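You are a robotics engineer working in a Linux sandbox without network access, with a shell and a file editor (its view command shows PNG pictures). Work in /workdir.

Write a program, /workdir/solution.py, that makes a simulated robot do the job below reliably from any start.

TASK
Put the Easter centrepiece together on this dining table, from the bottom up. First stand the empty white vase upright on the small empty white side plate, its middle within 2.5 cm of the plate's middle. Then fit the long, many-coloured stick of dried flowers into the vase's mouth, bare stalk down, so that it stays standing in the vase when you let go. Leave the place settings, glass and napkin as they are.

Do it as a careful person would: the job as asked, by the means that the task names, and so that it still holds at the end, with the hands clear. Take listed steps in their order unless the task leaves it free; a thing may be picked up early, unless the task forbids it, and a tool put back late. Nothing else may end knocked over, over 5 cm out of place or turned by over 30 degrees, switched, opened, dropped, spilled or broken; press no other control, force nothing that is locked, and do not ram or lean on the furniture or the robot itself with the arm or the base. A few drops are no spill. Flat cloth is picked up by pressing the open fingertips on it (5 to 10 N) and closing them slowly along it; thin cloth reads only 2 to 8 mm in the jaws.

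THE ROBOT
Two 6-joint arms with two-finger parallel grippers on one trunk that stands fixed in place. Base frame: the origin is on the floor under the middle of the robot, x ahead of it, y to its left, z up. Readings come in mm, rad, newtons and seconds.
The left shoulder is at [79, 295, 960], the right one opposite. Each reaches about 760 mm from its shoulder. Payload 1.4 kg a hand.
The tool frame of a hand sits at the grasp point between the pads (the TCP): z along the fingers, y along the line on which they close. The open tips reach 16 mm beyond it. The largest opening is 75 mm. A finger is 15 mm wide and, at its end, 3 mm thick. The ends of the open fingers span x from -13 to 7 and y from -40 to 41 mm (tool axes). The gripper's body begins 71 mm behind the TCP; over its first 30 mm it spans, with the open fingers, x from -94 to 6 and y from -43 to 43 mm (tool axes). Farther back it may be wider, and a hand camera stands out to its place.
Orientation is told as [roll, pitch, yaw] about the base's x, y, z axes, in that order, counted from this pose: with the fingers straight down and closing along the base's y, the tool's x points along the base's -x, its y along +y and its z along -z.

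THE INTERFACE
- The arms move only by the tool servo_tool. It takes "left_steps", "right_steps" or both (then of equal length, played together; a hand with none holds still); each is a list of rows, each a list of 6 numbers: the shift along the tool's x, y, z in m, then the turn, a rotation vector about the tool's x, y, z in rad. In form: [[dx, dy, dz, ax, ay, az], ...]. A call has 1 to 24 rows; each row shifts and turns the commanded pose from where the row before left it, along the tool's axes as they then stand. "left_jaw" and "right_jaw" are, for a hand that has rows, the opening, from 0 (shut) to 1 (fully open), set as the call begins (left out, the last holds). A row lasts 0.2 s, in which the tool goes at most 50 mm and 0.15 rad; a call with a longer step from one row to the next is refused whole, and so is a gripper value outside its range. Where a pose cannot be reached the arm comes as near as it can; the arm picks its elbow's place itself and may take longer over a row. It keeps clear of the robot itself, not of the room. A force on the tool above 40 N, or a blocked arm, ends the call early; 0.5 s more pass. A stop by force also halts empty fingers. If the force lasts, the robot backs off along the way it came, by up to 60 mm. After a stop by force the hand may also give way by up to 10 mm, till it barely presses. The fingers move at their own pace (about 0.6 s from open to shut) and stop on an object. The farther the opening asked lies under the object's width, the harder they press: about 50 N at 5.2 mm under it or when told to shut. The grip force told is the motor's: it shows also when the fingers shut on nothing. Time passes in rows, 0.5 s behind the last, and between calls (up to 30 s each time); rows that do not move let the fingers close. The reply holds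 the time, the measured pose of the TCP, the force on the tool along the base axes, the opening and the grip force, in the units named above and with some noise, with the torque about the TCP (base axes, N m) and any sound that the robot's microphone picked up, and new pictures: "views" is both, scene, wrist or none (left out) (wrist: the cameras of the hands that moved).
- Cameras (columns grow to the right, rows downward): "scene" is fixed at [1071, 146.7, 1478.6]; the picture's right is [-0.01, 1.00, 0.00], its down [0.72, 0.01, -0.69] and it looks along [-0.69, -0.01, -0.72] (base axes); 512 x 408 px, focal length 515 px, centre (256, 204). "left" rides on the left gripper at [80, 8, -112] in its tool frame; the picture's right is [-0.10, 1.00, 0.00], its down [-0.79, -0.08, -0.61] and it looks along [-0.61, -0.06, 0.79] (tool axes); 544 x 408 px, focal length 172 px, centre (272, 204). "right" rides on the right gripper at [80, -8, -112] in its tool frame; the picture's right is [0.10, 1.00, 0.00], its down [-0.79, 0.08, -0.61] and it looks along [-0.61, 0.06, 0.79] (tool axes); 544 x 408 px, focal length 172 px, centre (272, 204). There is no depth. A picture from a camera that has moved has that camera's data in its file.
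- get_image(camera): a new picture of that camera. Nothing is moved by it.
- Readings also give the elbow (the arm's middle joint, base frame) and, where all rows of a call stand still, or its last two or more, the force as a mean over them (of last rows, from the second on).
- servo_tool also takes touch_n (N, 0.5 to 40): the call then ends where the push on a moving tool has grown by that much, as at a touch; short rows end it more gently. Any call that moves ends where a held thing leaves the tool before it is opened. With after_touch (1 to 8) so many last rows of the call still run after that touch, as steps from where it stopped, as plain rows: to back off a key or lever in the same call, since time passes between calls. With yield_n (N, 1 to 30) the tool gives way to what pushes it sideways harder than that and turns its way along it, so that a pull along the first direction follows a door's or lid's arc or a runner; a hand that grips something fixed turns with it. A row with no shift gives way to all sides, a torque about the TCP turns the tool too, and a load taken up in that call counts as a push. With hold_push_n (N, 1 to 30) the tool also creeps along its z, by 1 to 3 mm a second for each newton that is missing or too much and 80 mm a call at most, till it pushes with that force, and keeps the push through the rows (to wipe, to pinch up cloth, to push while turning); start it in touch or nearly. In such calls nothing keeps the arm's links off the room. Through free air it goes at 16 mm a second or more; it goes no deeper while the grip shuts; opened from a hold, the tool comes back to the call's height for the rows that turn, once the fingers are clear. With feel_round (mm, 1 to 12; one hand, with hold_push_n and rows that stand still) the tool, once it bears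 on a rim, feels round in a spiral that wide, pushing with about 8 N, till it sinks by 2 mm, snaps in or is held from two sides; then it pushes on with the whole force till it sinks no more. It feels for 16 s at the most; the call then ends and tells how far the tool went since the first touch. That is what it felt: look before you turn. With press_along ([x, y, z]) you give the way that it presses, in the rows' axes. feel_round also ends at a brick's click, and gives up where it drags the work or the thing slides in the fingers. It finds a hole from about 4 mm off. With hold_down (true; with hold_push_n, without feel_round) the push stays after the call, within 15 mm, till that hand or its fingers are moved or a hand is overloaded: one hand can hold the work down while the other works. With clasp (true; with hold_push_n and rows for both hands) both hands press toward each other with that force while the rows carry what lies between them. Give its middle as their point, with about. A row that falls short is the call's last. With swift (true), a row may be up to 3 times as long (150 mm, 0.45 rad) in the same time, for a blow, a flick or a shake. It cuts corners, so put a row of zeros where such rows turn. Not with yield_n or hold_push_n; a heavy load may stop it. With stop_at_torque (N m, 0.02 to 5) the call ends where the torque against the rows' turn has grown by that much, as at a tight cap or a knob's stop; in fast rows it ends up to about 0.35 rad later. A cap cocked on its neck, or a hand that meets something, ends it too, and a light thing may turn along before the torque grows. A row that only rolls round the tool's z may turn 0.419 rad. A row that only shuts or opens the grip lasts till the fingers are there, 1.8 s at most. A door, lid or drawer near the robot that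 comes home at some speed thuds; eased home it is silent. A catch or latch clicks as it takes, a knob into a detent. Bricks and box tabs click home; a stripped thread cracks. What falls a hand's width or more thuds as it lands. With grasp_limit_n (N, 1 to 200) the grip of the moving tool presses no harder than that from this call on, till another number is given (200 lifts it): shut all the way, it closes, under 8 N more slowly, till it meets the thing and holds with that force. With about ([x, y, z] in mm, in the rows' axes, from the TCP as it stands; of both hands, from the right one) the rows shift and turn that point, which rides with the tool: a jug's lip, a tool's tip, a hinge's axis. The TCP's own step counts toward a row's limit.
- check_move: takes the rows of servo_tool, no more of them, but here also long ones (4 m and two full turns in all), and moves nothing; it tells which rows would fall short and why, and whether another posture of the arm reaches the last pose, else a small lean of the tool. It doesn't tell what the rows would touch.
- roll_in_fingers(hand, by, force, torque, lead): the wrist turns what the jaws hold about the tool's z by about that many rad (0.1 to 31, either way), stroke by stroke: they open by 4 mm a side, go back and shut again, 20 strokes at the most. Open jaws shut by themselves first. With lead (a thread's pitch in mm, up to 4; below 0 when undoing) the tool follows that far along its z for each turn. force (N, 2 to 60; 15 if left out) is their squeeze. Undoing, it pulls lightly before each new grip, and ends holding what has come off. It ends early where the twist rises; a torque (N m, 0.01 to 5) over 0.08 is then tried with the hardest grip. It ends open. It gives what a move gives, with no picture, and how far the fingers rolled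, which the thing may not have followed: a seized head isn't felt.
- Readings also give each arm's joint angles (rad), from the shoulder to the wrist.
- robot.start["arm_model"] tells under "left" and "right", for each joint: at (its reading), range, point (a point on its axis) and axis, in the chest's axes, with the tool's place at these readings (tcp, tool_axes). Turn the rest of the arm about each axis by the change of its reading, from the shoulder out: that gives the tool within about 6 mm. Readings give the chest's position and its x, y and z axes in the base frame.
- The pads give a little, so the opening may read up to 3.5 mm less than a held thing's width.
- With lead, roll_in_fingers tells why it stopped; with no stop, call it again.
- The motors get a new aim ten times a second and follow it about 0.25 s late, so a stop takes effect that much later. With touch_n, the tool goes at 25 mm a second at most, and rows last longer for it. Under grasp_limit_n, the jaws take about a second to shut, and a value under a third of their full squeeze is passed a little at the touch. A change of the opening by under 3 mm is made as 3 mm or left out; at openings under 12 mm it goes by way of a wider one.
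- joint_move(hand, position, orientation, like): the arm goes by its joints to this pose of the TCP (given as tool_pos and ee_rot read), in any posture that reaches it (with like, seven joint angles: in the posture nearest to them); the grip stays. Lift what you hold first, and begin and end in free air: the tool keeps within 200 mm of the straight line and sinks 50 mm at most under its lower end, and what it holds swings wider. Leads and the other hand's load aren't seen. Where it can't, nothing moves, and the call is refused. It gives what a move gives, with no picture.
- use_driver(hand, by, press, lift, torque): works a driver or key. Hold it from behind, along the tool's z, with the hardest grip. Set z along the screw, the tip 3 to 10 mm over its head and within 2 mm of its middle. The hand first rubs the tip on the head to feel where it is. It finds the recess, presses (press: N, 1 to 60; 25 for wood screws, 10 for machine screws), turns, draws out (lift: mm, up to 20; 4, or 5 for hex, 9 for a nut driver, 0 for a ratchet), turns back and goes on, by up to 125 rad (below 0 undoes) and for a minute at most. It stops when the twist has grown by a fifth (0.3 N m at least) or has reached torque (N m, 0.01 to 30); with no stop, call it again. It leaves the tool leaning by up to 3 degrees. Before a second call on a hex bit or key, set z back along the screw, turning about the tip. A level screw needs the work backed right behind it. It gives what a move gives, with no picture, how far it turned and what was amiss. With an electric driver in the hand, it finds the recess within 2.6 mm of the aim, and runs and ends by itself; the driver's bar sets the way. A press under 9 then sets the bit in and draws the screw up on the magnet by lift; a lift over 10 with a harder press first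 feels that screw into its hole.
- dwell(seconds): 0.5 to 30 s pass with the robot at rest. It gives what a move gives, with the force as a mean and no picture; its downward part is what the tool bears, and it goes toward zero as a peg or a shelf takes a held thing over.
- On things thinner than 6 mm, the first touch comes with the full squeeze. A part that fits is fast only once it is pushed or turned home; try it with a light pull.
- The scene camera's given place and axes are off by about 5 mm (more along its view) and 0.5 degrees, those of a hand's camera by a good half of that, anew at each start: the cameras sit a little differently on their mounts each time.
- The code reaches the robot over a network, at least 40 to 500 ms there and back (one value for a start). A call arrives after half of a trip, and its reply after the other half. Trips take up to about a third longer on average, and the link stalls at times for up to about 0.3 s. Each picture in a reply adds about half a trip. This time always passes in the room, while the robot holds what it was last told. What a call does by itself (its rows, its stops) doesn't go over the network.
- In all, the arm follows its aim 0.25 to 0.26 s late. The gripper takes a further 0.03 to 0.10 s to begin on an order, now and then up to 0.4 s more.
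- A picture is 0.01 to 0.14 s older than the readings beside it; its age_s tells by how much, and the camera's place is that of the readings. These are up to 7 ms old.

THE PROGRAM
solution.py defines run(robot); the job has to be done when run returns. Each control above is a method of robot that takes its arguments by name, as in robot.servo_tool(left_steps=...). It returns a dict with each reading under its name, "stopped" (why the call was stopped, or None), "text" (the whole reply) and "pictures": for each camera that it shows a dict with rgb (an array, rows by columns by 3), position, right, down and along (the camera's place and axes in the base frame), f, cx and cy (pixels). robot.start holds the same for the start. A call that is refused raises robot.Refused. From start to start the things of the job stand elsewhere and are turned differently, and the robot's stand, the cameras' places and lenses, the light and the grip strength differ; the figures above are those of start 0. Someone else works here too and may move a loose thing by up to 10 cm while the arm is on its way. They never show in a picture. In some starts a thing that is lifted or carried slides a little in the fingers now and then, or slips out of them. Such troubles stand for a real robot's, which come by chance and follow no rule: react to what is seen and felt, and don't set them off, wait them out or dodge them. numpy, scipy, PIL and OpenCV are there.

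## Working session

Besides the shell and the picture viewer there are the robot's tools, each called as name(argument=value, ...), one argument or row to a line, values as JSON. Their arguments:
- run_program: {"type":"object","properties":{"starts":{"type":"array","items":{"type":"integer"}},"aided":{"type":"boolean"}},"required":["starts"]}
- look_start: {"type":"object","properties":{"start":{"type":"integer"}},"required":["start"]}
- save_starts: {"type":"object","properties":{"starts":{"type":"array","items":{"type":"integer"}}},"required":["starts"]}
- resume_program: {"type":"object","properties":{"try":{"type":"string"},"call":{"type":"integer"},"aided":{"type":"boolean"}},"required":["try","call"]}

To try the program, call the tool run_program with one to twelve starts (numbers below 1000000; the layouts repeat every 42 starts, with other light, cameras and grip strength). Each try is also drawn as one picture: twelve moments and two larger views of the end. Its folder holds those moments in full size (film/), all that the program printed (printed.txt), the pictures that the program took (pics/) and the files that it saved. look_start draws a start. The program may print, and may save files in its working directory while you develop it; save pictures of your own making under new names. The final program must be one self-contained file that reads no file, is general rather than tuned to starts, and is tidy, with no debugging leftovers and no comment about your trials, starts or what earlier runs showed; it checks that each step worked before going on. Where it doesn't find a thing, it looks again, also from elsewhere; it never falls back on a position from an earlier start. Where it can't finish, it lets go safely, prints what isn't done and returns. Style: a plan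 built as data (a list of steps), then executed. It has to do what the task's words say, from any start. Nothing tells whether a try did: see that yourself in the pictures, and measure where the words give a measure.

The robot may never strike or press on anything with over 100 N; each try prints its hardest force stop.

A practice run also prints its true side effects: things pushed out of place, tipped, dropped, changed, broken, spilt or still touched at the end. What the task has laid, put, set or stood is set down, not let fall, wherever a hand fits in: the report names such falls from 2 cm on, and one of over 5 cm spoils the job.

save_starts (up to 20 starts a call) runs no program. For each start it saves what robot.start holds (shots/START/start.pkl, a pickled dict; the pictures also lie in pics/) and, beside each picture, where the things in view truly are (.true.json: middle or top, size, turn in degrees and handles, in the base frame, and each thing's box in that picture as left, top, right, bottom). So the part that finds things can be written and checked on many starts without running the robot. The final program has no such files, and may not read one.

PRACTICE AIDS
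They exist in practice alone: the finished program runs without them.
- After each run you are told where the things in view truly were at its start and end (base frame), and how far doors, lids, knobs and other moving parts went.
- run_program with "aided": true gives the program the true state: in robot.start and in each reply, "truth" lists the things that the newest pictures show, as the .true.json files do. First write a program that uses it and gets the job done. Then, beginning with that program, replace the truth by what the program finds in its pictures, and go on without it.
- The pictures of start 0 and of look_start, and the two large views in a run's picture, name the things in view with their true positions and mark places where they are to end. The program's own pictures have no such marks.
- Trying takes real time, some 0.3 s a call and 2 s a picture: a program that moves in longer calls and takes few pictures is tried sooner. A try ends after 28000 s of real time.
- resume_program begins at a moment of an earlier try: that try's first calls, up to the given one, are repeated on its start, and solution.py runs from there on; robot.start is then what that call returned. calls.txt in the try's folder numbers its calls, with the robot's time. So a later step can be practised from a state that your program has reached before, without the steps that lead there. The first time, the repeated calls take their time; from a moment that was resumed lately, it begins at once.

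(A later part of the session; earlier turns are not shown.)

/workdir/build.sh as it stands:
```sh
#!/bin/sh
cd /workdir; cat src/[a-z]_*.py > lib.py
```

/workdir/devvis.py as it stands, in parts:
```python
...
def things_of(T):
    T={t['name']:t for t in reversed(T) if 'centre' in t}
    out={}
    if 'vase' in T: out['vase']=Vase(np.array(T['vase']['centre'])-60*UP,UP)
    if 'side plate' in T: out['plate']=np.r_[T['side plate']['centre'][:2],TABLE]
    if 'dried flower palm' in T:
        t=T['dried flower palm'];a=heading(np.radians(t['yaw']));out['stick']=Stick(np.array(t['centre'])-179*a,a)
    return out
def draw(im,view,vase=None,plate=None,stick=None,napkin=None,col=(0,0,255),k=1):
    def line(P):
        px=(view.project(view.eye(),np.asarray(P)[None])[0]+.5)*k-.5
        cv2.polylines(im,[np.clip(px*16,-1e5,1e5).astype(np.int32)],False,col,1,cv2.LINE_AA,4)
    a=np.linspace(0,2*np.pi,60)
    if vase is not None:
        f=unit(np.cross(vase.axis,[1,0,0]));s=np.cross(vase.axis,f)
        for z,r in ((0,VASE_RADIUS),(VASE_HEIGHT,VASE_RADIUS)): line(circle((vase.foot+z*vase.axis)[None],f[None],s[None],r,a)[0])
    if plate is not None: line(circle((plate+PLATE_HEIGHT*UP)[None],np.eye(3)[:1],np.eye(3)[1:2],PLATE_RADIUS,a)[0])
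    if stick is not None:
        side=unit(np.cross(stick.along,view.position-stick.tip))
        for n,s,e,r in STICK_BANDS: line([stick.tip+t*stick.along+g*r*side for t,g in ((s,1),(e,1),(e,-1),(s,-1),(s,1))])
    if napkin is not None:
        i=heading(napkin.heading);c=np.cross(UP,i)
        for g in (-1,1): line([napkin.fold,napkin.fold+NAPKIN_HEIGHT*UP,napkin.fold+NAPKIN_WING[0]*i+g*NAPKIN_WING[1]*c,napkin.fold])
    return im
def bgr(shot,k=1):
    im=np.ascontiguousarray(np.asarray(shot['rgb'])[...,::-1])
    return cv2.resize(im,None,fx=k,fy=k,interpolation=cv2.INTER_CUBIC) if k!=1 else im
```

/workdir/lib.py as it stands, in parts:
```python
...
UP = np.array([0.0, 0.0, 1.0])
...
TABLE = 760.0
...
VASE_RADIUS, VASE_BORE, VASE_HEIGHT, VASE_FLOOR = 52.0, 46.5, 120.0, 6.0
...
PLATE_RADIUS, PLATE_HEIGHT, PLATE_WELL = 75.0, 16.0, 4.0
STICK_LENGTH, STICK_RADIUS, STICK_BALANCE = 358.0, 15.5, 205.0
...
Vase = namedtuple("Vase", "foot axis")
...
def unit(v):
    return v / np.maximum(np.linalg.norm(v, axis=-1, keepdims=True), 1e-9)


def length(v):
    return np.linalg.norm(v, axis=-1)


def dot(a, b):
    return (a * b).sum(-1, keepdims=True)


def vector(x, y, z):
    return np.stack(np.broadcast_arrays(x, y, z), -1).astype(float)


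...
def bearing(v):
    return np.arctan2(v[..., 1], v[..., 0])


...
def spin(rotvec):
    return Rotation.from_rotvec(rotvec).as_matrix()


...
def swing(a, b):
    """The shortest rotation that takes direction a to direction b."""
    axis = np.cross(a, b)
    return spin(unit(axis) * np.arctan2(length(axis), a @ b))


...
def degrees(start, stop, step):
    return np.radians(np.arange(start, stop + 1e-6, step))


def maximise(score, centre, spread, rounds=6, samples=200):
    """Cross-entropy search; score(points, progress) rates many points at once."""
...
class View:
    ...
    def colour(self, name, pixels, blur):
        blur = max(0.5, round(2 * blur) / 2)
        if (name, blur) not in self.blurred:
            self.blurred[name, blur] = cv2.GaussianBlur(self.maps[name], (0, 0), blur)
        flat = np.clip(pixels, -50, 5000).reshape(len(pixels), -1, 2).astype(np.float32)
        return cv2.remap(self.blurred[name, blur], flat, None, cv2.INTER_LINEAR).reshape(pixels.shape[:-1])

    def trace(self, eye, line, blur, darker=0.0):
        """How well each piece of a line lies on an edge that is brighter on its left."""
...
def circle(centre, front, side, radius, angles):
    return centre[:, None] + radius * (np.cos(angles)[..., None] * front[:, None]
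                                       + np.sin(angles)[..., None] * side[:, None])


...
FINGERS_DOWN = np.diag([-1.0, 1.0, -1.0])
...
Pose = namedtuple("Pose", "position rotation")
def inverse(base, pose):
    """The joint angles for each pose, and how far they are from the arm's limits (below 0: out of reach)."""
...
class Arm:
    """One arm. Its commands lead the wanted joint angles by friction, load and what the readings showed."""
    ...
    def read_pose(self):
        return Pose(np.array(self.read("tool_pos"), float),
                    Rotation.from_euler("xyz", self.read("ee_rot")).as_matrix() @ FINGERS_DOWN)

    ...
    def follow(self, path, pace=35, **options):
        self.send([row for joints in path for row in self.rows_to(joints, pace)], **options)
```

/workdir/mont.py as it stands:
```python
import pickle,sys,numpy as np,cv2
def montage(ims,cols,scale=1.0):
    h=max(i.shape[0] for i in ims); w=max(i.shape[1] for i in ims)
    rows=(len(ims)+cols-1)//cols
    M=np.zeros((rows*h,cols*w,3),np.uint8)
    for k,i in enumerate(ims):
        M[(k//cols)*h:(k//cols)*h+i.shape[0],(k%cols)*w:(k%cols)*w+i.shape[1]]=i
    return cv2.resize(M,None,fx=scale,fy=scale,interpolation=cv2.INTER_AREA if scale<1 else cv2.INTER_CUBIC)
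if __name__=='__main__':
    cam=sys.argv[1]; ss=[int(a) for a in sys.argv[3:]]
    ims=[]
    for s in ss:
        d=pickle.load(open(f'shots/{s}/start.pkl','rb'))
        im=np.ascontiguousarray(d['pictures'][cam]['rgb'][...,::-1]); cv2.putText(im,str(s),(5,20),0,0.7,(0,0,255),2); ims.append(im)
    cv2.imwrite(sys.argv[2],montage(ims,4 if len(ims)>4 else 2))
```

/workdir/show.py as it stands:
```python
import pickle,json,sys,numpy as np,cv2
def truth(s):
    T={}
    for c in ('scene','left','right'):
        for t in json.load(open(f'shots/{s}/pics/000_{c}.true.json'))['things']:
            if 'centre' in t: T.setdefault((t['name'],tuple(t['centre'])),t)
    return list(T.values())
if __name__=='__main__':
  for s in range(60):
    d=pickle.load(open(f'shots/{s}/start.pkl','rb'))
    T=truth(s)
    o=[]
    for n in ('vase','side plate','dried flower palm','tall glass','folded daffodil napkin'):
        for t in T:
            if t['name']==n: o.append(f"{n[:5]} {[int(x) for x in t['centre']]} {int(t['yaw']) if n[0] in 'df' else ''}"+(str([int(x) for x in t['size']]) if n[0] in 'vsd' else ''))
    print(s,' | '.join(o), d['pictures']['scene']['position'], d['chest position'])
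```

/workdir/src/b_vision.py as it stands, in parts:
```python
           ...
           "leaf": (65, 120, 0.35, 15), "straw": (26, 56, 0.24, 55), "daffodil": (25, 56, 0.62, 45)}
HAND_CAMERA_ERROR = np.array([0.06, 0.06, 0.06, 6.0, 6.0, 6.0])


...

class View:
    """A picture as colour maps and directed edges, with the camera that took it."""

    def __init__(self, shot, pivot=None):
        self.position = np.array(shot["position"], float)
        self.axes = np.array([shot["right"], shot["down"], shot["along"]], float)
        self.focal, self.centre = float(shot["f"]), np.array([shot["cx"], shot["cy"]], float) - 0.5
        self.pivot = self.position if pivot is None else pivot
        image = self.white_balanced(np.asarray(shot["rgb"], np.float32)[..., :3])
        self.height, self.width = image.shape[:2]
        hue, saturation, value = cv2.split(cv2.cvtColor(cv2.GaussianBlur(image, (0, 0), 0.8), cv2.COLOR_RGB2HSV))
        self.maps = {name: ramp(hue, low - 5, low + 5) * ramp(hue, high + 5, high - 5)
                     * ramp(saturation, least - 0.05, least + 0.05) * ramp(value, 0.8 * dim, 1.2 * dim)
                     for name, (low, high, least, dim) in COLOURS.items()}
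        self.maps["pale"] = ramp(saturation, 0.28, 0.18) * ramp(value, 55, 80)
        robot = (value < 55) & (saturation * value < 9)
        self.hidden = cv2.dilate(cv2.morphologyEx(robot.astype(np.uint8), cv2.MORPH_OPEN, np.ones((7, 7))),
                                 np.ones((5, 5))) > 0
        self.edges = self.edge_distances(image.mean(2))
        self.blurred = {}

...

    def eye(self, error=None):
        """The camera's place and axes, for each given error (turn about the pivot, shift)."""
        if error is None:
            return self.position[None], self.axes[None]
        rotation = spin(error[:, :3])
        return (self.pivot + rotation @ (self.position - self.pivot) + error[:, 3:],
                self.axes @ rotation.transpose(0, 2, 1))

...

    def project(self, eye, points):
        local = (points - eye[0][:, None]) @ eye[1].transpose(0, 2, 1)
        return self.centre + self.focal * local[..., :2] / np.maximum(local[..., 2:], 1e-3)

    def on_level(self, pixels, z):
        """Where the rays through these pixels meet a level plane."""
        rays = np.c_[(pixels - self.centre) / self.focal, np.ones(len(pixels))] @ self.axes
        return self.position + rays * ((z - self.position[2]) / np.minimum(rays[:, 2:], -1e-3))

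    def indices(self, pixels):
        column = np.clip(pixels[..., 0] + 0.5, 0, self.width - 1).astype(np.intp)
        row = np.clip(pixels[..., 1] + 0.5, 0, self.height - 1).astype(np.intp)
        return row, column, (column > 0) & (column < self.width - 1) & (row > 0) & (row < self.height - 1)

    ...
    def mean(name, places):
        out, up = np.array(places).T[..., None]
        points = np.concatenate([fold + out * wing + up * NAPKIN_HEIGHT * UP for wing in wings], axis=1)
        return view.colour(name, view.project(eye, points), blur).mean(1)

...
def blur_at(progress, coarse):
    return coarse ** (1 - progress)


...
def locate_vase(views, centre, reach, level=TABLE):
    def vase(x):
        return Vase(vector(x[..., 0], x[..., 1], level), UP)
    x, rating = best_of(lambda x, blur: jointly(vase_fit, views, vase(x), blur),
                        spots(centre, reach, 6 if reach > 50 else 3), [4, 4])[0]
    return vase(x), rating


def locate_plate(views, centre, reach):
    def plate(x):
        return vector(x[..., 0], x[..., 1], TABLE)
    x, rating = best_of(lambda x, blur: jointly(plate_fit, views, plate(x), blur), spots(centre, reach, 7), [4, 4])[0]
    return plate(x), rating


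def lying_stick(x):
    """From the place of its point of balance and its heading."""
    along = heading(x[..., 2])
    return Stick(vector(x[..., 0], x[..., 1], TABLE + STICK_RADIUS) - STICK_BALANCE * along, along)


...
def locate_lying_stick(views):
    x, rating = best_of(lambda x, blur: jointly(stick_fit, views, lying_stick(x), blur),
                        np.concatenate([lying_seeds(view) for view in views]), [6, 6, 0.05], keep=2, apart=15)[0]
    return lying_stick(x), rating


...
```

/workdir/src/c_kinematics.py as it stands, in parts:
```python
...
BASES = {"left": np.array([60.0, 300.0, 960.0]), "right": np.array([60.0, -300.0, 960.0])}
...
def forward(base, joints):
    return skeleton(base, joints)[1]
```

```bash
cd /workdir && cat > solution.py <<'E'
import sys,pickle; sys.path.insert(0,'/workdir')
from lib import *
np.set_printoptions(precision=2,suppress=True,linewidth=170)
def rpy(r,p,y): return Rotation.from_euler('xyz',np.radians([r,p,y])).as_matrix()@FINGERS_DOWN
def run(robot):
    L,R=Arm(robot,'left'),Arm(robot,'right');log=[]
    def go(a,p,rot,pace=35,**k):
        q,m=inverse(a.base,Pose(np.array(p,float),rpy(*rot)))
        if m<0.03: print('skip',p,rot,m);return
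        q0=a.aim;n=int(np.abs(q-q0).max()/0.07)+1
        a.follow(np.linspace(q0,q,n+1)[1:],pace,**k)
    go(R,(260,-350,1020),(0,-15,0))
    go(L,(560,60,1000),(0,-45,-30),opening=0)
    for p,rot in (((590,-10),(0,-45,-30)),((580,-10),(0,-60,-45)),((520,-30),(0,-25,-35)),((520,-30),(20,-25,0))):
        go(L,(*p,900),rot);go(L,(*p,830),rot);out=[]
        r=robot.get_image(camera='left');log.append(('left',L.read_pose(),r['pictures']['left']))
        for z in range(820,730,-5):
            go(L,(*p,z),rot,10);P=L.read_pose();tip=(P.position+P.rotation@[7,0,16])[2];out.append((round(P.position[2]-z,1),round(tip,1)))
            if P.position[2]-z>12:break
        print(p,rot,np.array(out).T)
        go(L,(*p,900),rot)
    pickle.dump((robot.start['truth'],log),open('log.pkl','wb'))
E
```

```text
(no output)
```

run_program(
  starts=[48,6],
  aided=true,
)

```text
start 48: the program ran to its end; ended at 40 s after 37 calls; force stops 0; side effects: none; picture: runs/010_start48/film.png
truly, at the start (base frame, mm): vase middle [726.0, 18.0, 820.0], turned -8.0 degrees; side plate middle [350.0, -40.0, 768.0], turned 90.0 degrees; dried flower palm middle [362.0, 55.0, 775.0], turned -180.0 degrees; vase top [726.0, 18.0, 766.0], turned -8.0 degrees; folded daffodil napkin middle [346.0, 117.0, 837.0], turned -178.0 degrees; tall glass middle [353.0, 155.0, 828.0], turned 90.0 degrees; fork middle [348.0, -318.0, 766.0], turned 92.0 degrees; soup spoon middle [353.0, 362.0, 766.0], turned -87.0 degrees; soup plate middle [551.0, -271.0, 784.0], turned -115.0 degrees; glass charger plate middle [550.0, -270.0, 770.0], turned 73.0 degrees; boiled egg half middle [549.0, -291.0, 777.0], turned -2.0 degrees; sausage slice middle [571.0, -252.0, 773.0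], turned 90.0 degrees; boiled egg half middle [548.0, 289.0, 777.0], turned -6.0 degrees; soup plate middle [547.0, 308.0, 784.0], turned 81.0 degrees; glass charger plate middle [550.0, 310.0, 770.0], turned 161.0 degrees; sausage slice middle [573.0, 326.0, 773.0], turned 90.0 degrees
truly, at the end (base frame, mm): vase middle [726.0, 18.0, 820.0], turned -8.0 degrees; side plate middle [350.0, -40.0, 768.0], turned 90.0 degrees; dried flower palm middle [362.0, 55.0, 775.0], turned -180.0 degrees; vase top [726.0, 18.0, 766.0], turned -8.0 degrees; folded daffodil napkin middle [346.0, 117.0, 837.0], turned -178.0 degrees; tall glass middle [353.0, 155.0, 828.0], turned 90.0 degrees; sausage slice middle [571.0, -252.0, 773.0], turned 90.0 degrees; glass charger plate middle [550.0, -270.0, 770.0], turned 73.0 degrees; soup plate middle [551.0, -271.0, 784.0], turned -115.0 degrees; fork middle [348.0, -318.0, 766.0], turned 92.0 degrees; boiled egg half middle [549.0, -291.0, 777.0], turned -2.0 degrees; boiled egg half middle [548.0, 289.0, 777.0], turned -6.0 degrees; soup plate middle [547.0, 308.0, 784.0], turned 81.0 degrees; glass charger plate middle [550.0, 310.0, 770.0], turned 161.0 degrees; sausage slice middle [573.0, 326.0, 773.0], turned 90.0 degrees; soup spoon middle [743.0, -317.0, 766.0], turned 91.0 degrees
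(590, -10) (0, -45, -30) [[  2.3   2.    2.5   1.7   4.1   8.6  13.2]
 [806.1 800.8 796.3 790.5 787.9 787.4 787. ]]
(580, -10) (0, -60, -45) [[  1.4   2.7   1.2   2.5   7.1  11.7  16.2]
 [807.4 803.7 797.1 793.5 793.1 792.8 792.4]]
skip (520, -30, 900) (0, -25, -35) 0.00676397698082269
(520, -30) (0, -25, -35) [[  2.9   3.9   2.5   2.   -0.4   2.2   2.5   7.   11.2  16.3]
 [805.4 801.4 795.  789.5 782.1 779.7 775.  774.5 773.7 773.8]]
skip (520, -30, 900) (0, -25, -35) 0.00676397698082269
skip (520, -30, 900) (20, -25, 0) -0.6570231787587568
skip (520, -30, 830) (20, -25, 0) -0.4873699201921886
skip (520, -30, 820) (20, -25, 0) -0.46982253908021904
skip (520, -30, 815) (20, -25, 0) -0.46169512895021625
skip (520, -30, 810) (20, -25, 0) -0.4540010994178715
skip (520, -30, 805) (20, -25, 0) -0.44674223388091944
skip (520, -30, 800) (20, -25, 0) -0.43992022385152496
skip (520, -30, 795) (20, -25, 0) -0.43353666704251625
skip (520, -30, 790) (20, -25, 0) -0.42759306554426646
skip (520, -30, 785) (20, -25, 0) -0.4220908240969493
skip (520, -30, 780) (20, -25, 0) -0.4170312484626891
skip (520, -30, 775) (20, -25, 0) -0.4124155439019273
(520, -30) (20, -25, 0) [[-28.7 -23.7 -18.7 -13.7  -8.7  -3.7   1.3   6.3  11.3  16.3]
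 [773.8 773.8 773.8 773.8 773.8 773.8 773.8 773.8 773.8 773.8]]
skip (520, -30, 900) (20, -25, 0) -0.6570231787587568

start 6: the program ran to its end; ended at 38 s after 37 calls; force stops 0; side effects: none; picture: runs/010_start6/film.png
truly, at the start (base frame, mm): vase middle [726.0, 18.0, 820.0], turned -8.0 degrees; side plate middle [350.0, -40.0, 768.0], turned 90.0 degrees; dried flower palm middle [362.0, 55.0, 775.0], turned -180.0 degrees; tall glass middle [352.0, 155.0, 828.0], turned 90.0 degrees; folded daffodil napkin middle [346.0, 117.0, 837.0], turned -178.0 degrees; soup spoon middle [353.0, 362.0, 766.0], turned -87.0 degrees; fork middle [348.0, -317.0, 766.0], turned 92.0 degrees; boiled egg half middle [548.0, 289.0, 777.0], turned -6.0 degrees; soup plate middle [547.0, 308.0, 784.0], turned 81.0 degrees; soup plate middle [552.0, -270.0, 784.0], turned -115.0 degrees; glass charger plate middle [550.0, -270.0, 770.0], turned 73.0 degrees; boiled egg half middle [549.0, -291.0, 777.0], turned -2.0 degrees; glass charger plate middle [550.0, 310.0, 770.0], turned 161.0 degrees; sausage slice middle [572.0, -252.0, 773.0], turned 90.0 degrees; sausage slice middle [573.0, 327.0, 773.0], turned 90.0 degrees
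truly, at the end (base frame, mm): vase middle [726.0, 18.0, 820.0], turned -8.0 degrees; side plate middle [350.0, -40.0, 768.0], turned 90.0 degrees; dried flower palm middle [362.0, 55.0, 775.0], turned -180.0 degrees; vase top [726.0, 18.0, 766.0], turned -8.0 degrees; folded daffodil napkin middle [346.0, 117.0, 837.0], turned -178.0 degrees; tall glass middle [352.0, 155.0, 828.0], turned 90.0 degrees; sausage slice middle [572.0, -252.0, 773.0], turned 90.0 degrees; glass charger plate middle [550.0, -270.0, 770.0], turned 73.0 degrees; soup plate middle [552.0, -270.0, 784.0], turned -115.0 degrees; fork middle [348.0, -317.0, 766.0], turned 92.0 degrees; boiled egg half middle [549.0, -291.0, 777.0], turned -2.0 degrees; boiled egg half middle [548.0, 289.0, 777.0], turned -6.0 degrees; soup plate middle [547.0, 308.0, 784.0], turned 81.0 degrees; glass charger plate middle [550.0, 310.0, 770.0], turned 161.0 degrees; sausage slice middle [573.0, 327.0, 773.0], turned 90.0 degrees; soup spoon middle [743.0, -317.0, 766.0], turned 91.0 degrees
(590, -10) (0, -45, -30) [[  2.1   3.4   3.    3.3   3.9   8.5  13. ]
 [805.9 802.2 796.8 792.1 787.7 787.3 786.8]]
(580, -10) (0, -60, -45) [[  2.5   2.6   2.7   3.4   7.2  12.   16.6]
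 [808.5 803.6 798.7 794.4 793.3 793.2 792.8]]
skip (520, -30, 900) (0, -25, -35) 0.00676397698082269
(520, -30) (0, -25, -35) [[  2.5   2.1   2.9   1.3   4.1   1.6   2.6   7.2  11.8  16.4]
 [805.  799.6 795.4 788.8 786.6 779.1 775.1 774.7 774.3 773.9]]
skip (520, -30, 900) (0, -25, -35) 0.00676397698082269
skip (520, -30, 900) (20, -25, 0) -0.6570231787587568
skip (520, -30, 830) (20, -25, 0) -0.4873699201921886
skip (520, -30, 820) (20, -25, 0) -0.46982253908021904
skip (520, -30, 815) (20, -25, 0) -0.46169512895021625
skip (520, -30, 810) (20, -25, 0) -0.4540010994178715
skip (520, -30, 805) (20, -25, 0) -0.44674223388091944
skip (520, -30, 800) (20, -25, 0) -0.43992022385152496
skip (520, -30, 795) (20, -25, 0) -0.43353666704251625
skip (520, -30, 790) (20, -25, 0) -0.42759306554426646
skip (520, -30, 785) (20, -25, 0) -0.4220908240969493
skip (520, -30, 780) (20, -25, 0) -0.4170312484626891
skip (520, -30, 775) (20, -25, 0) -0.4124155439019273
(520, -30) (20, -25, 0) [[-28.6 -23.6 -18.6 -13.6  -8.6  -3.6   1.4   6.4  11.4  16.4]
 [773.9 773.9 773.9 773.9 773.9 773.9 773.9 773.9 773.9 773.9]]
skip (520, -30, 900) (20, -25, 0) -0.6570231787587568
```

```bash
cd /workdir && python3 - <<'E'
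import re
s=open('src/b_vision.py').read()
s=s.replace('''HAND_CAMERA_ERROR = np.array([0.06, 0.06, 0.06, 6.0, 6.0, 6.0])
''','''
Eye = namedtuple("Eye", "position axes")
''')
s=s.replace('''    def __init__(self, shot, pivot=None):
        self.position = np.array(shot["position"], float)
        self.axes = np.array([shot["right"], shot["down"], shot["along"]], float)
        self.focal, self.centre = float(shot["f"]), np.array([shot["cx"], shot["cy"]], float) - 0.5
        self.pivot = self.position if pivot is None else pivot
''','''    def __init__(self, camera, shot, joints=None):
        self.camera, self.joints = camera, joints
        self.told = self.eye = Eye(np.array([shot["position"]], float),
                                   np.array([[shot["right"], shot["down"], shot["along"]]], float))
        self.focal, self.centre = float(shot["f"]), np.array([shot["cx"], shot["cy"]], float) - 0.5
''')
a=s.index('    def eye(self, error=None):');b=s.index('    def indices(')
s=s[:a]+'''    def project(self, eye, points):
        local = in_camera(eye, points)
        return self.centre + self.focal * local[..., :2] / np.maximum(local[..., 2:], 1e-3)

    def on_level(self, pixels, z):
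        """Where the rays through these pixels meet a level plane."""
        (position,), (axes,) = self.eye
        rays = np.c_[(pixels - self.centre) / self.focal, np.ones(len(pixels))] @ axes
        return position + rays * ((z - position[2]) / np.minimum(rays[:, 2:], -1e-3))

'''+s[b:]
s=s.replace('''class View:
''','''def in_camera(eye, points):
    return (points - eye.position[:, None]) @ eye.axes.transpose(0, 2, 1)


class View:
''')
s=s.replace('view.eye()','view.eye').replace('eye[0]','eye.position')
open('src/b_vision.py','w').write(s)
d=open('devvis.py').read().replace('view.eye()','view.eye').replace('view.position','view.eye.position[0]')
open('devvis.py','w').write(d)
E
mv src/b_vision.py src/c_vision.py; mv src/c_kinematics.py src/b_kinematics.py
cat > src/d_rig.py <<'E'


# --------------------------------------------------------------- calibration

CAMERAS = ("scene", "left", "right")
JOINT_ERROR = np.radians([0.7, 1.5, 2.0, 3.5, 2.5, 3.0])
JOINT_DRIFT = np.radians([0.05, 0.1, 0.15, 0.2, 0.2, 0.2])
MOUNT_ERROR = np.array([0.005, 0.005, 0.005, 2.5, 2.5, 4.0])

# What is known of a kind of thing: how to rate it, how numbers place it on the table, and its landmarks.
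Kind = namedtuple("Kind", "fit placed numbers marks least")
KINDS = {
    "vase": Kind(vase_fit, lambda x, vase: Vase(vector(x[..., 0], x[..., 1], vase.foot[2]), UP),
                 lambda vase: vase.foot[:2],
                 lambda vase: np.stack([vase.foot, vase.foot + VASE_HEIGHT * vase.axis], -2), 0.4),
    "plate": Kind(plate_fit, lambda x, plate: vector(x[..., 0], x[..., 1], TABLE), lambda plate: plate[:2],
                  lambda plate: (plate + PLATE_HEIGHT * UP)[..., None, :], 0.5),
    "stick": Kind(stick_fit, lambda x, stick: lying_stick(x),
                  lambda stick: np.r_[(stick.tip + STICK_BALANCE * stick.along)[:2], bearing(stick.along)],
                  lambda stick: np.stack([stick.tip + s * stick.along for s in (90, 280)], -2), 0.35)}
Sighting = namedtuple("Sighting", "view name marks rating")


def sight(view, name, thing):
    """Where a thing's landmarks lie before the camera, from this picture alone."""
    kind = KINDS[name]
    marks = kind.marks(thing)
    centre, (position,), (axes,) = marks.mean(0), *view.eye
    reach = length(centre - position)
    turned = swing(axes[2], unit(centre - position)) @ axes.T
    spread = np.array([0.02, 0.02, 0.02, 3 * reach / view.focal, 3 * reach / view.focal, 0.03 * reach])

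    def eyes(x):
        rotation = spin(x[:, :3])
        return Eye(centre + rotation @ (position - centre) + x[:, 3:] @ turned.T, axes @ rotation.transpose(0, 2, 1))

    def score(x, progress):
        return kind.fit(view, eyes(x), thing, blur_at(progress, 3)) - 0.004 * ((x / spread) ** 2).sum(1)

    x, rating = maximise(score, np.zeros(6), spread, rounds=12, samples=160)
    return Sighting(view, name, in_camera(eyes(x[None]), marks[None])[0], rating)


class Rig:
    """A running estimate of the errors in the joint readings and the cameras' mounts: 12 numbers a camera."""

    def __init__(self):
        self.errors = np.zeros((len(CAMERAS), 12))
        self.covariance = np.diag(np.r_[JOINT_ERROR, 1.7 * MOUNT_ERROR, np.tile(np.r_[JOINT_ERROR, MOUNT_ERROR], 2)] ** 2)

    def joint_errors(self, side):
        return self.errors[CAMERAS.index(side), :6]

    @staticmethod
    def eyes(view, errors):
        position, axes = view.told
        if view.camera in BASES:
            read, true = (forward(BASES[view.camera], view.joints + e) for e in (0, errors[:, :6]))
            change = true.rotation @ read.rotation.T
            position, axes = true.position + change @ (position[0] - read.position), axes @ change.transpose(0, 2, 1)
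        return Eye(position + (errors[:, None, 9:] @ axes)[:, 0], spin(errors[:, 6:9]) @ axes)

    def place(self, views):
        for view in views:
            view.eye = self.eyes(view, self.errors[CAMERAS.index(view.camera)][None])

    def align(self, view, things):
        """Moves a hand's camera, as far as its joints are in doubt, until it shows the things where they are."""
        k = CAMERAS.index(view.camera)
        doubt = np.linalg.cholesky(self.covariance[12 * k:12 * k + 6, 12 * k:12 * k + 6])

        def eyes(z):
            return self.eyes(view, self.errors[k] + np.c_[z @ doubt.T, np.zeros_like(z)])

        def score(z, progress):
            eye, blur = eyes(z), blur_at(progress, 8)
            return sum(KINDS[name].fit(view, eye, thing, blur) for name, thing in things.items()) - 0.01 * dot(z, z)[:, 0]

        view.eye = eyes(maximise(score, np.zeros(6), np.full(6, 1.3), rounds=16, samples=400)[0][None])

    def learn(self, sightings, things):
        """Takes in what was seen at one moment; gives the things as all its pictures together place them."""
        names = sorted({s.name for s in sightings})
        numbers = [KINDS[name].numbers(things[name]) for name in names]
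        count = self.errors.size
        ends = count + np.cumsum([len(n) for n in numbers])
        drift = np.diag(np.tile(np.r_[JOINT_DRIFT, np.zeros(6)], len(CAMERAS)) ** 2)
        known = np.pad(np.linalg.inv(self.covariance + drift), (0, ends[-1] - count)) + 1e-6 * np.eye(ends[-1])

        def placed(x, name):
            k = names.index(name)
            return KINDS[name].placed(x[..., ends[k] - len(numbers[k]):ends[k]], things[name])

        def misses(x, s):
            k = CAMERAS.index(s.view.camera)
            local = in_camera(self.eyes(s.view, x[:, 12 * k:12 * k + 12]), KINDS[s.name].marks(placed(x, s.name)))
            ray, reach = unit(s.marks), length(s.marks)[:, None]
            deep = dot(local - s.marks, ray)
            return ((local - s.marks - deep * ray) / np.hypot(0.7 * reach / s.view.focal, 1)
                    + deep * ray / (0.025 * reach)).reshape(len(x), -1)

        x = before = np.concatenate([self.errors.ravel(), *numbers])
        for tolerance in (30, 15, 8, 4, 3, 3):
            information, pull = known.copy(), known @ (before - x)
            for s in sightings:
                miss = misses(x + np.vstack([0 * x, 1e-4 * np.eye(len(x))]), s)
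                slope, trust = (miss[1:] - miss[0]) / 1e-4, 1 / (1 + (miss[0] @ miss[0]) / tolerance ** 2)
                information, pull = information + trust * slope @ slope.T, pull - trust * slope @ miss[0]
            x = x + np.linalg.solve(information, pull)
        self.errors, self.covariance = x[:count].reshape(-1, 12), np.linalg.inv(information)[:count, :count]
        self.last = [(s.view.camera[0] + s.name[0], round(s.rating, 2), np.round(misses(x[None], s)[0], 1).tolist()) for s in sightings]
        return {name: placed(x, name) for name in names}
E
sh build.sh
cat > t11.py <<'E'
import pickle,sys,glob,time
from devvis import *
from mont import montage
np.set_printoptions(precision=1,suppress=True,linewidth=170)
C=np.array([550,80,760.])
for s in map(int,sys.argv[1:]):
    T,log=pickle.load(open(f'runs/009_start{s}/log.pkl','rb'));T=things_of(T);ims=[];print('start',s)
    d=pickle.load(open(f'shots/{s}/start.pkl','rb'));sc=View('scene',d['pictures']['scene'])
    things={'vase':locate_vase([sc],C,420)[0],'plate':locate_plate([sc],C,420)[0],'stick':locate_lying_stick([sc])[0]}
    rig=Rig()
    def rp(side): return Pose(np.array(d[side+'_tool_pos']),Rotation.from_euler('xyz',d[side+'_ee_rot']).as_matrix()@FINGERS_DOWN)
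    looks=[[View(c,d['pictures'][c],inverse(BASES[c],rp(c))[0]) for c in BASES]]+[[View(side,shot,inverse(BASES[side],pose)[0])] for side,pose,shot,_,lead in log]
    shots=[[d['pictures'][c] for c in BASES]]+[[l[2]] for l in log]
    for V,S in zip(looks,shots):
        t0=time.time();rig.place(V+[sc])
        for v in V: rig.align(v,things)
        seen=[x for v in V+[sc] for n in things for x in [sight(v,n,things[n])] if x.rating>KINDS[n].least]
        things.update(rig.learn(seen,things));rig.place(V+[sc])
        e=rig.errors[1];q=V[0].joints
        print(f"{time.time()-t0:.1f}s dq",np.degrees(e[:6]),'mount',e[9:],'tcp',forward(BASES['left'],q+e[:6]).position-forward(BASES['left'],q).position,'V',(things['vase'].foot-T['vase'].foot)[:2],'P',(things['plate']-T['plate'])[:2],'S',(things['stick'].tip-T['stick'].tip)[:2])
        print('      ',[l for l in rig.last if l[0][0]!='s'])
        ims.append(draw(bgr(S[0]),V[0],**things,col=(0,255,0)))
    print('sigma',np.degrees(np.sqrt(np.diag(rig.covariance))[12:18]),np.sqrt(np.diag(rig.covariance))[21:24],'scene',np.degrees(rig.errors[0,6:9]),rig.errors[0,9:])
    def rpy(r,p,y): return Rotation.from_euler('xyz',np.radians([r,p,y])).as_matrix()@FINGERS_DOWN
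    for p,rot in (((590,-10,803),(0,-45,-30)),((580,-10,807),(0,-60,-45)),((520,-30,792),(0,-25,-35))):
        q=inverse(BASES['left'],Pose(np.array(p,float),rpy(*rot)))[0];a,b=forward(BASES['left'],q),forward(BASES['left'],q+rig.errors[1,:6]);print('   tip error',b.position+b.rotation@[7,0,16]-a.position-a.rotation@[7,0,16])
    cv2.imwrite(f'v/c_{s}.png',montage(ims,3,1))
E
python3 t11.py 48 2
```

```text
start 48
0.7s dq [0.4 1.2 1.7 1.7 3.1 1.9] mount [0.5 0.1 1.7] tcp [ -1.8  14.9 -12.9] V [-1.1 -0.1] P [ 8.6 -2.4] S [ 5.1 -2.1]
       [('lp', 0.76, [-0.8, -0.0, -0.3]), ('ls', 0.72, [0.6, -0.5, 0.5, 0.3, 0.4, 0.7]), ('rp', 0.92, [0.6, -0.3, 0.6]), ('rs', 0.71, [-0.6, 0.5, -0.1, -0.3, -0.2, -0.4])]
0.4s dq [-0.4  1.   1.4  4.9  2.3  1.5] mount [-0.3  2.4  0.6] tcp [-22.1   8.6 -19.7] V [-11.8   5.9] P [-9.9  0.8] S [-11.3   3.2]
       [('lv', 0.46, [-2.3, -1.1, -2.0, 0.1, -0.4, -1.2])]
0.4s dq [-0.9  1.3  1.6  5.3  2.5  2.7] mount [-0.5  3.8 -2.6] tcp [-23.9   1.9 -32.5] V [-10.3   6.9] P [-8.7  2.1] S [-10.3   4.7]
       [('lv', 0.67, [-0.8, -1.5, -2.9, 0.2, 0.7, -1.4])]
0.4s dq [-0.6  1.   1.9  5.1  2.2  2. ] mount [-0.3  5.  -3.7] tcp [-22.    2.2 -40.5] V [-10.1   4.1] P [-7.1  0.5] S [-8.1  3. ]
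       [('lv', 0.61, [0.7, -0.6, -1.7, 1.0, 1.3, -0.4])]
0.4s dq [-0.6  1.1  1.7  5.5  2.3  2. ] mount [-0.9  5.3 -2.9] tcp [-23.9   9.8 -31.7] V [-9.1  4.6] P [-5.1  0.7] S [-6.4  3.1]
       [('lv', 0.66, [-0.4, -0.2, -0.4, -0.1, 0.5, -0.2])]
0.4s dq [-0.3  1.1  1.7  5.4  1.1  1.7] mount [ 1.9  6.6 -3. ] tcp [-25.9  12.  -19.1] V [-10.7   7. ] P [-7.8  6. ] S [-10.5   6.1]
       [('lv', 0.67, [-0.8, 0.1, 0.2, -0.2, 0.5, -0.3]), ('lp', 0.86, [0.0, 1.1, 0.5]), ('ls', 0.66, [0.5, 0.1, -0.3, 0.3, -0.2, -0.0])]
0.4s dq [-0.2  1.2  1.9  5.5  0.8  1.5] mount [ 1.8  7.1 -2.5] tcp [-23.9  12.4 -23.8] V [-11.3   6.5] P [-8.8  4.5] S [-13.    5.7]
       [('lv', 0.47, [1.0, -0.9, -0.5, 0.1, -0.8, -0.7]), ('lp', 0.59, [-0.4, -0.0, -0.3]), ('ls', 0.62, [-0.0, 0.3, 0.3, 0.0, 0.3, 0.7])]
0.4s dq [-0.3  1.2  2.   5.6  0.5  1.4] mount [ 1.9  6.9 -3. ] tcp [-26.4   7.2 -27.2] V [-12.4   7.6] P [-9.9  3.3] S [-11.3   5.5]
       [('lv', 0.65, [-0.6, -1.6, -1.9, -0.2, 0.3, -1.5])]
0.4s dq [-0.3  1.5  1.3  5.7  0.8  1.7] mount [ 2.4  6.8 -2.7] tcp [-25.9   5.6 -23.6] V [-12.3   5.3] P [-8.6  2.4] S [-9.5  4.8]
       [('lv', 0.48, [0.4, -0.0, -0.2, 0.9, 0.7, 0.0])]
sigma [0.4 0.8 1.2 0.9 0.5 0.5] [1.7 2.  1.8] scene [-0.3  0.2  0.4] [ 1.2 -8.5 -0.9]
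   tip error [-31.5  15.7 -36.1]
   tip error [-29.3  12.5 -41.2]
   tip error [-31.9  20.4 -24.6]
start 2
0.7s dq [ 0.3 -1.5 -1.  -1.3  1.9  2.2] mount [ 0.5 -0.3 -1.1] tcp [10.3  3.3  8.6] V [10.3  7.9] P [9.1 0.6] S [5.9 2.5]
       [('lv', 0.43, [-0.6, -0.8, -0.7, 0.2, 0.1, -1.2]), ('lp', 0.51, [0.4, 1.2, -0.7]), ('ls', 0.37, [-0.3, -0.6, 0.3, 0.4, -0.4, 0.3]), ('rv', 0.45, [-0.4, -0.1, -0.2, 0.1, 0.1, -0.5]), ('rp', 0.73, [0.0, -0.2, 0.8])]
0.3s dq [-0.1 -1.6 -0.8 -1.3  2.1  3. ] mount [ 0.6 -0.2 -2.1] tcp [ 6.9  1.4 18.3] V [10.5 10.4] P [10.9  1.4] S [5.3 3.9]
       [('lv', 0.73, [-0.3, -0.0, -0.1, 0.2, 0.2, -0.2]), ('lp', 0.64, [-0.4, -0.5, 0.0])]
0.4s dq [-0.1 -1.1 -0.7 -1.7  2.1  3.1] mount [ 0.6 -0.2 -3.7] tcp [ 7.6  1.  20.3] V [12.3  9.5] P [11.6  1.1] S [6.7 3.3]
       [('lv', 0.63, [-0.2, -0.5, 0.0, 0.4, -0.5, 0.3])]
0.4s dq [ 0.  -0.9 -0.6 -2.4  1.7  2.8] mount [ 1.  -1.  -4.9] tcp [ 8.1  1.5 22.2] V [12.2  4.6] P [11.9 -1.5] S [7.2 0.6]
       [('lv', 0.42, [-0.0, -0.3, 0.9, 0.8, -0.8, -0.1])]
0.4s dq [ 0.  -0.9 -0.6 -2.4  1.7  2.8] mount [ 1.  -1.1 -5. ] tcp [ 9.8 -0.9 17.1] V [12.3  6.5] P [11.6 -1.4] S [7.3 0.6]
       []
0.4s dq [-0.  -0.7 -0.4 -3.5  1.5  2.5] mount [ 2.7 -1.  -5. ] tcp [14.  -2.3  8.5] V [16.   7.6] P [13.   1.9] S [9.8 3. ]
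       [('lp', 0.91, [0.5, -0.3, 1.1]), ('ls', 0.53, [-0.2, 0.0, 0.4, -0.0, -0.6, 0.0])]
0.4s dq [-0.1 -0.8 -0.5 -3.1  1.4  2.4] mount [ 3.3 -1.1 -5.5] tcp [14.2 -4.7 12.5] V [15.   7.9] P [13.1  1.2] S [9.3 2. ]
       [('lp', 0.93, [-0.1, -0.9, 0.8]), ('ls', 0.7, [0.1, 1.2, -0.3, -0.1, 0.1, -1.0])]
0.3s dq [-0.1 -0.8 -0.5 -3.1  1.4  2.5] mount [ 3.2 -1.1 -5.6] tcp [13.8 -2.5 15.1] V [14.6  8.1] P [12.5  1.4] S [8.5 2.6]
       [('lv', 0.63, [0.2, 0.1, -0.2, -0.3, 0.0, -0.0]), ('lp', 0.5, [-0.2, 0.1, -0.1])]
0.4s dq [-0.2 -0.8 -0.5 -3.   1.3  2.5] mount [ 3.1 -0.8 -5.9] tcp [12.8 -2.7 14.3] V [14.2  7.8] P [12.6  2.1] S [8.5 2.4]
       [('lv', 0.73, [0.0, -0.2, -0.2, 0.0, 0.4, 0.2]), ('lp', 0.62, [-0.8, -0.2, -0.1])]
sigma [0.4 0.8 1.2 0.9 0.4 0.5] [1.8 1.9 1.8] scene [ 0.  -0.4  0. ] [ 2.7 -1.6 -9.4]
   tip error [14.3 -8.1 20.6]
   tip error [12.6 -6.2 22.3]
   tip error [ 15.3 -10.6  14.9]
```

```bash
cd /workdir && cat > t12.py <<'E'
import pickle,sys,glob,time
from devvis import *
from mont import montage
ims=[]
for s in (0,2,7,48,6,12):
    d=pickle.load(open(f'shots/{s}/start.pkl','rb'))
    c='left';P=Pose(np.array(d[c+'_tool_pos']),Rotation.from_euler('xyz',d[c+'_ee_rot']).as_matrix()@FINGERS_DOWN)
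    v=View(c,d['pictures'][c]);k=3;im=(255*(bgr(d['pictures'][c],k)/255.)**0.55).astype(np.uint8)
    print(s,v.focal,np.round((v.eye.position[0]-P.position)@P.rotation,1),np.round(v.eye.axes[0]@P.rotation,3).tolist())
    for g in (-1,1):
        for pts in ([(7,g*37.5,-62),(7,g*37.5,16),(-6,g*37.5,16),(-14,g*37.5,0),(-35,g*37.5,-20),(-65,g*37.5,-40)],):
            px=(v.project(v.eye,(P.position+np.array(pts)@P.rotation.T)[None])[0]+.5)*k-.5
            cv2.polylines(im,[(px*16).astype(np.int32)],False,(0,0,255),1,cv2.LINE_AA,4)
    ims.append(im[150*k:330*k,130*k:400*k])
cv2.imwrite('v/c.png',montage(ims,2,1))
E
python3 t12.py
```

```text
0 172.0 [  80.9    6.2 -111.6] [[-0.098, 0.995, -0.001], [-0.786, -0.078, -0.613], [-0.61, -0.06, 0.79]]
2 172.0 [  80.8    6.1 -111.5] [[-0.098, 0.995, -0.0], [-0.786, -0.078, -0.613], [-0.611, -0.06, 0.79]]
7 172.0 [  80.5    6.1 -111.9] [[-0.098, 0.995, -0.001], [-0.788, -0.078, -0.611], [-0.608, -0.059, 0.792]]
48 172.0 [  80.6    6.3 -111.7] [[-0.099, 0.995, -0.0], [-0.788, -0.078, -0.611], [-0.608, -0.06, 0.792]]
6 172.0 [  80.8    6.2 -111.5] [[-0.097, 0.995, -0.0], [-0.787, -0.077, -0.612], [-0.609, -0.059, 0.791]]
12 172.0 [  80.7    6.  -111.6] [[-0.097, 0.995, 0.002], [-0.788, -0.075, -0.612], [-0.609, -0.061, 0.791]]
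```

View /workdir/v/c.png

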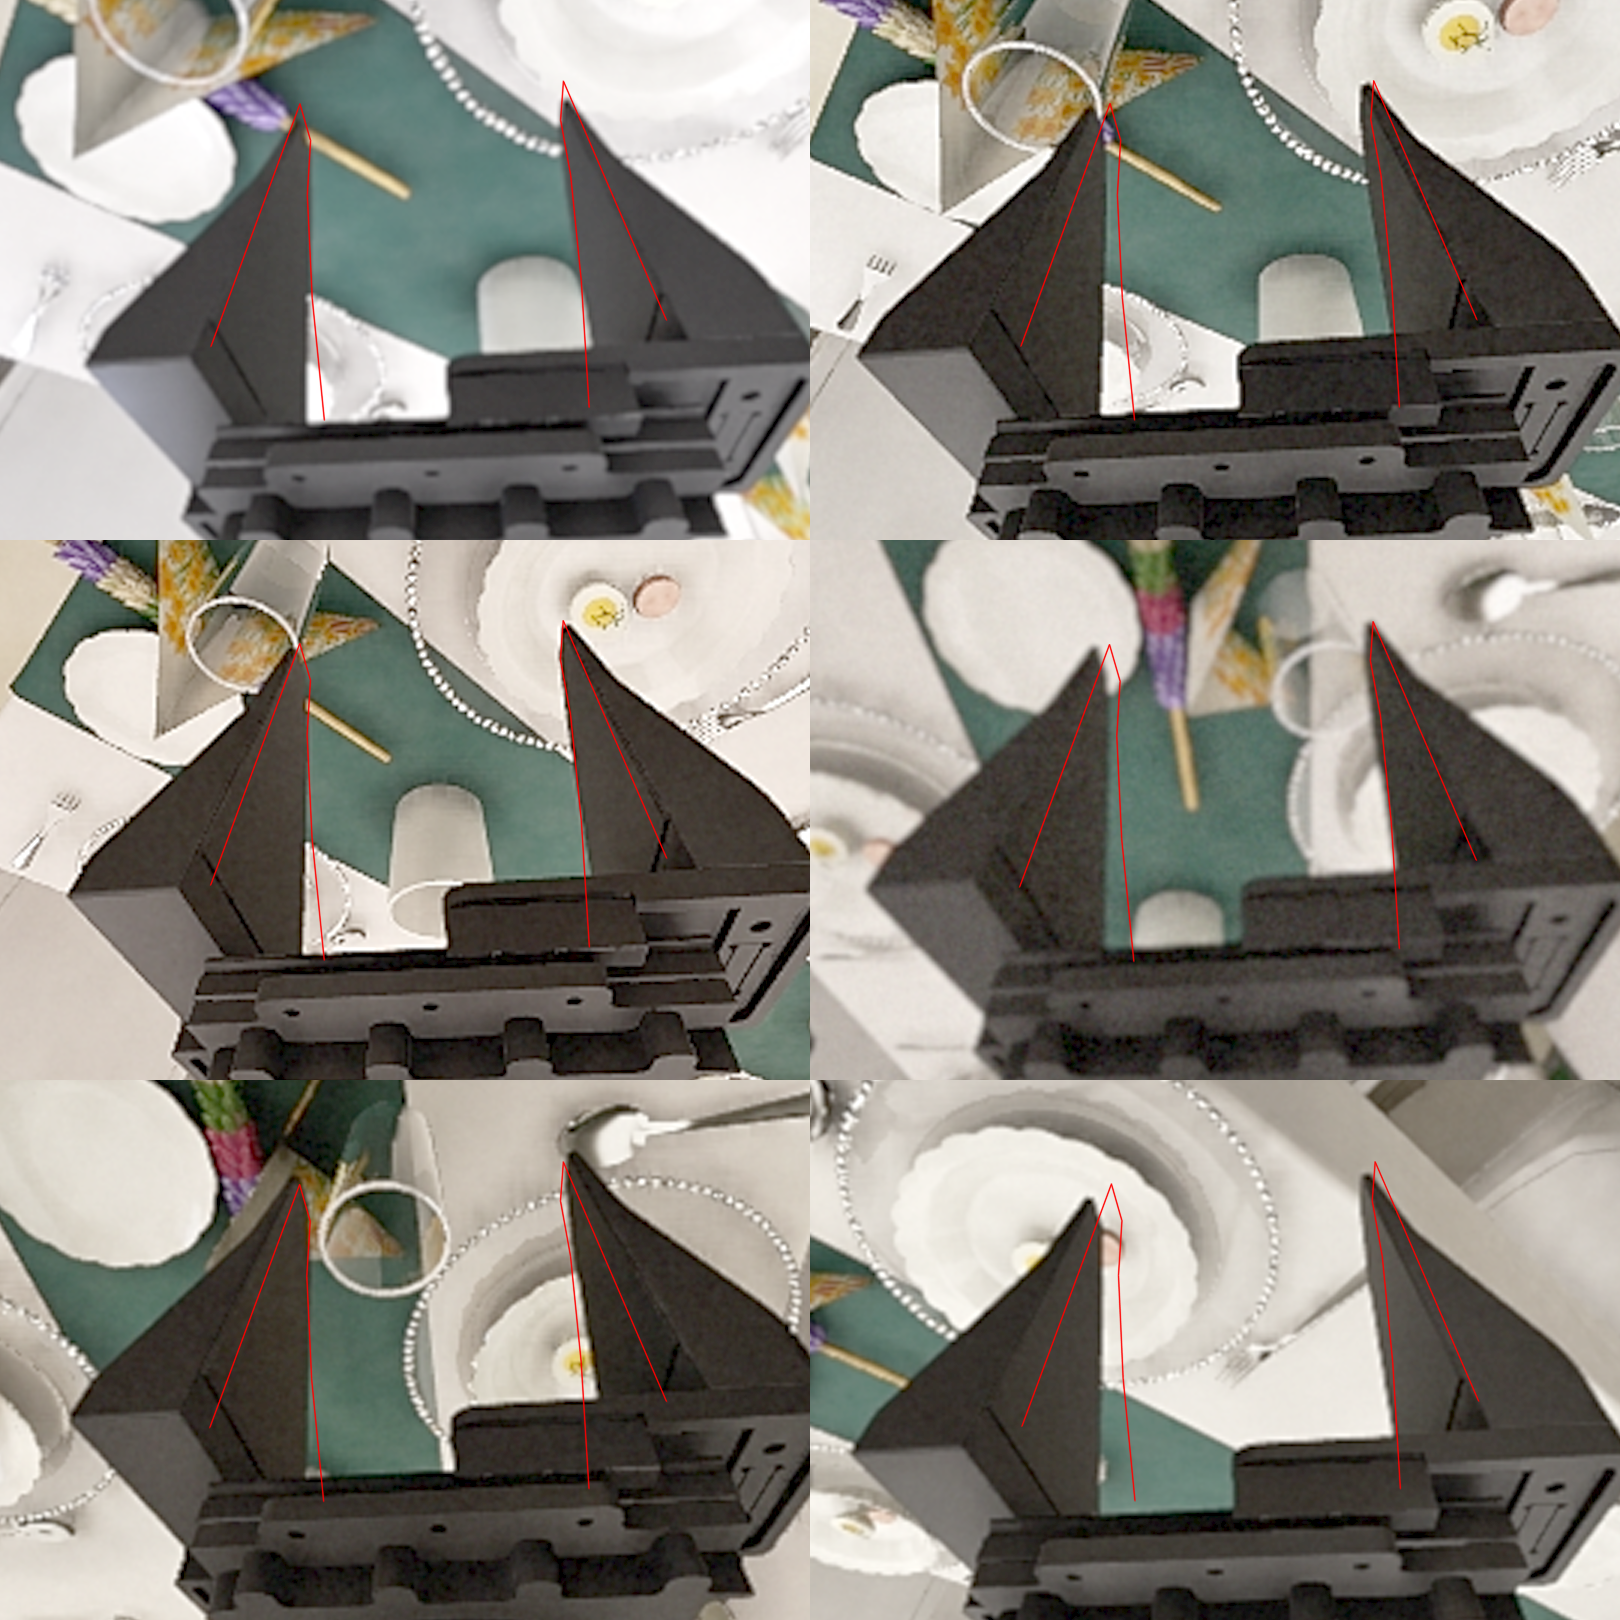

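```bash
cd /workdir && cat > t13.py <<'E'
import pickle,sys,glob,time
from devvis import *
from show import truth
np.set_printoptions(precision=2,suppress=True,linewidth=190)
rs=np.arange(-6,6.1,1.)
acc={k:[] for k in ('outer','inner','flank_lo','flank_hi','base_r','base_z','rim_z','plate_r')};bands=[]
for s in range(60):
    d=pickle.load(open(f'shots/{s}/start.pkl','rb'));T=things_of(truth(s));v=View('scene',d['pictures']['scene'])
    # lateral alignment only
    def aligned(fit,thing):
        def eye(x): return Eye(v.eye.position+x@v.eye.axes[0,:2],np.broadcast_to(v.eye.axes,(len(x),3,3)))
        return eye(maximise(lambda x,p:fit(v,eye(x),thing,blur_at(p,4)),[0,0],[8,8],8)[0][None])
    e=aligned(vase_fit,T['vase']);foot=T['vase'].foot[None];to=e.position-foot;front=unit(to*[1,1,0]);side=np.cross(UP,front);whole=np.linspace(0,2*np.pi,61)
    half=np.arccos(52/length(to[:,:2]))[:,None]
    acc['outer'].append([v.trace(e,circle(foot+120*UP,front,side,52+r,whole),1).mean() for r in rs])
    acc['inner'].append([v.trace(e,circle(foot+120*UP,front,side,46.5+r,-whole),1).mean() for r in rs])
    acc['rim_z'].append([v.trace(e,circle(foot+(120+r)*UP,front,side,46.5,-whole),1).mean() for r in rs])
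    for k,(a,b) in (('flank_lo',(10,50)),('flank_hi',(70,115))):
        rise=np.linspace(a,b,10)[:,None]*UP
        acc[k].append([(v.trace(e,circle(foot,front,side,52+r,-half)+rise[::-1],1).mean()+v.trace(e,circle(foot,front,side,52+r,half)+rise,1).mean())/2 for r in rs])
    acc['base_r'].append([v.trace(e,circle(foot+4*UP,front,side,50.5+r,half*np.linspace(-.9,.9,25)),1).mean() for r in rs])
    acc['base_z'].append([v.trace(e,circle(foot+(4+r)*UP,front,side,50.5,half*np.linspace(-.5,.5,25)),1).mean() for r in rs])
    e=aligned(plate_fit,T['plate'])
    acc['plate_r'].append([v.trace(e,circle(T['plate'][None]+16*UP,front,side,75+r,whole),1).mean() for r in rs])
    # stick colours along its axis, with the camera aligned on the plate
    st=T['stick'];S=np.arange(-20,380,2.);fr=unit(e.position[0]-st.tip);fr=unit(fr-st.along*(fr@st.along))
    rad=np.where(S<113,4.5,14)[:,None];px=v.project(e,(st.tip+S[:,None]*st.along+0.9*rad*fr)[None])
    bands.append([v.colour(n,px,0.5)[0] for n in ('straw','purple','magenta','leaf')])
print(rs)
for k,a in acc.items():
    a=np.array(a);m=a.mean(0);i=m.argmax();i=min(max(i,1),len(m)-2);print(k,m,'peak %.2f'%(rs[i]+.5*(m[i-1]-m[i+1])/(m[i-1]-2*m[i]+m[i+1])))
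B=np.mean(bands,0)
for n,b in zip(('straw','purple','magenta','leaf'),B):
    h=b.max()/2;c=np.where(np.diff((b>h).astype(int)))[0];print(n,round(b.max(),2),[round(S[i]+2*(h-b[i])/(b[i+1]-b[i]),1) for i in c])
E
python3 t13.py
```

```text
[-6. -5. -4. -3. -2. -1.  0.  1.  2.  3.  4.  5.  6.]
outer [0.1  0.13 0.18 0.26 0.37 0.52 0.68 0.71 0.61 0.46 0.34 0.25 0.18] peak 0.73
inner [0.16 0.21 0.27 0.37 0.49 0.65 0.77 0.75 0.6  0.45 0.31 0.22 0.16] peak 0.37
flank_lo [0.41 0.6  0.76 0.76 0.61 0.42 0.27 0.18 0.12 0.08 0.06 0.05 0.04] peak -3.50
flank_hi [0.18 0.24 0.34 0.51 0.67 0.73 0.62 0.45 0.3  0.19 0.13 0.09 0.07] peak -1.14
base_r [0.42 0.53 0.69 0.78 0.77 0.66 0.51 0.35 0.25 0.17 0.13 0.09 0.07] peak -2.63
base_z [0.15 0.18 0.23 0.27 0.35 0.43 0.54 0.65 0.74 0.79 0.77 0.7  0.6 ] peak 3.21
rim_z [0.38 0.45 0.52 0.61 0.69 0.76 0.77 0.7  0.59 0.5  0.41 0.35 0.29] peak -0.33
plate_r [0.09 0.12 0.16 0.24 0.35 0.51 0.69 0.81 0.76 0.6  0.44 0.3  0.21] peak 1.21
straw 1.0 [np.float64(-0.1), np.float64(110.9), np.float64(243.1), np.float64(272.1), np.float64(307.2), np.float64(354.7)]
purple 1.0 [np.float64(115.7), np.float64(178.5), np.float64(275.9), np.float64(304.2)]
magenta 1.0 [np.float64(180.3), np.float64(209.5)]
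leaf 0.99 [np.float64(214.9), np.float64(241.4)]
```

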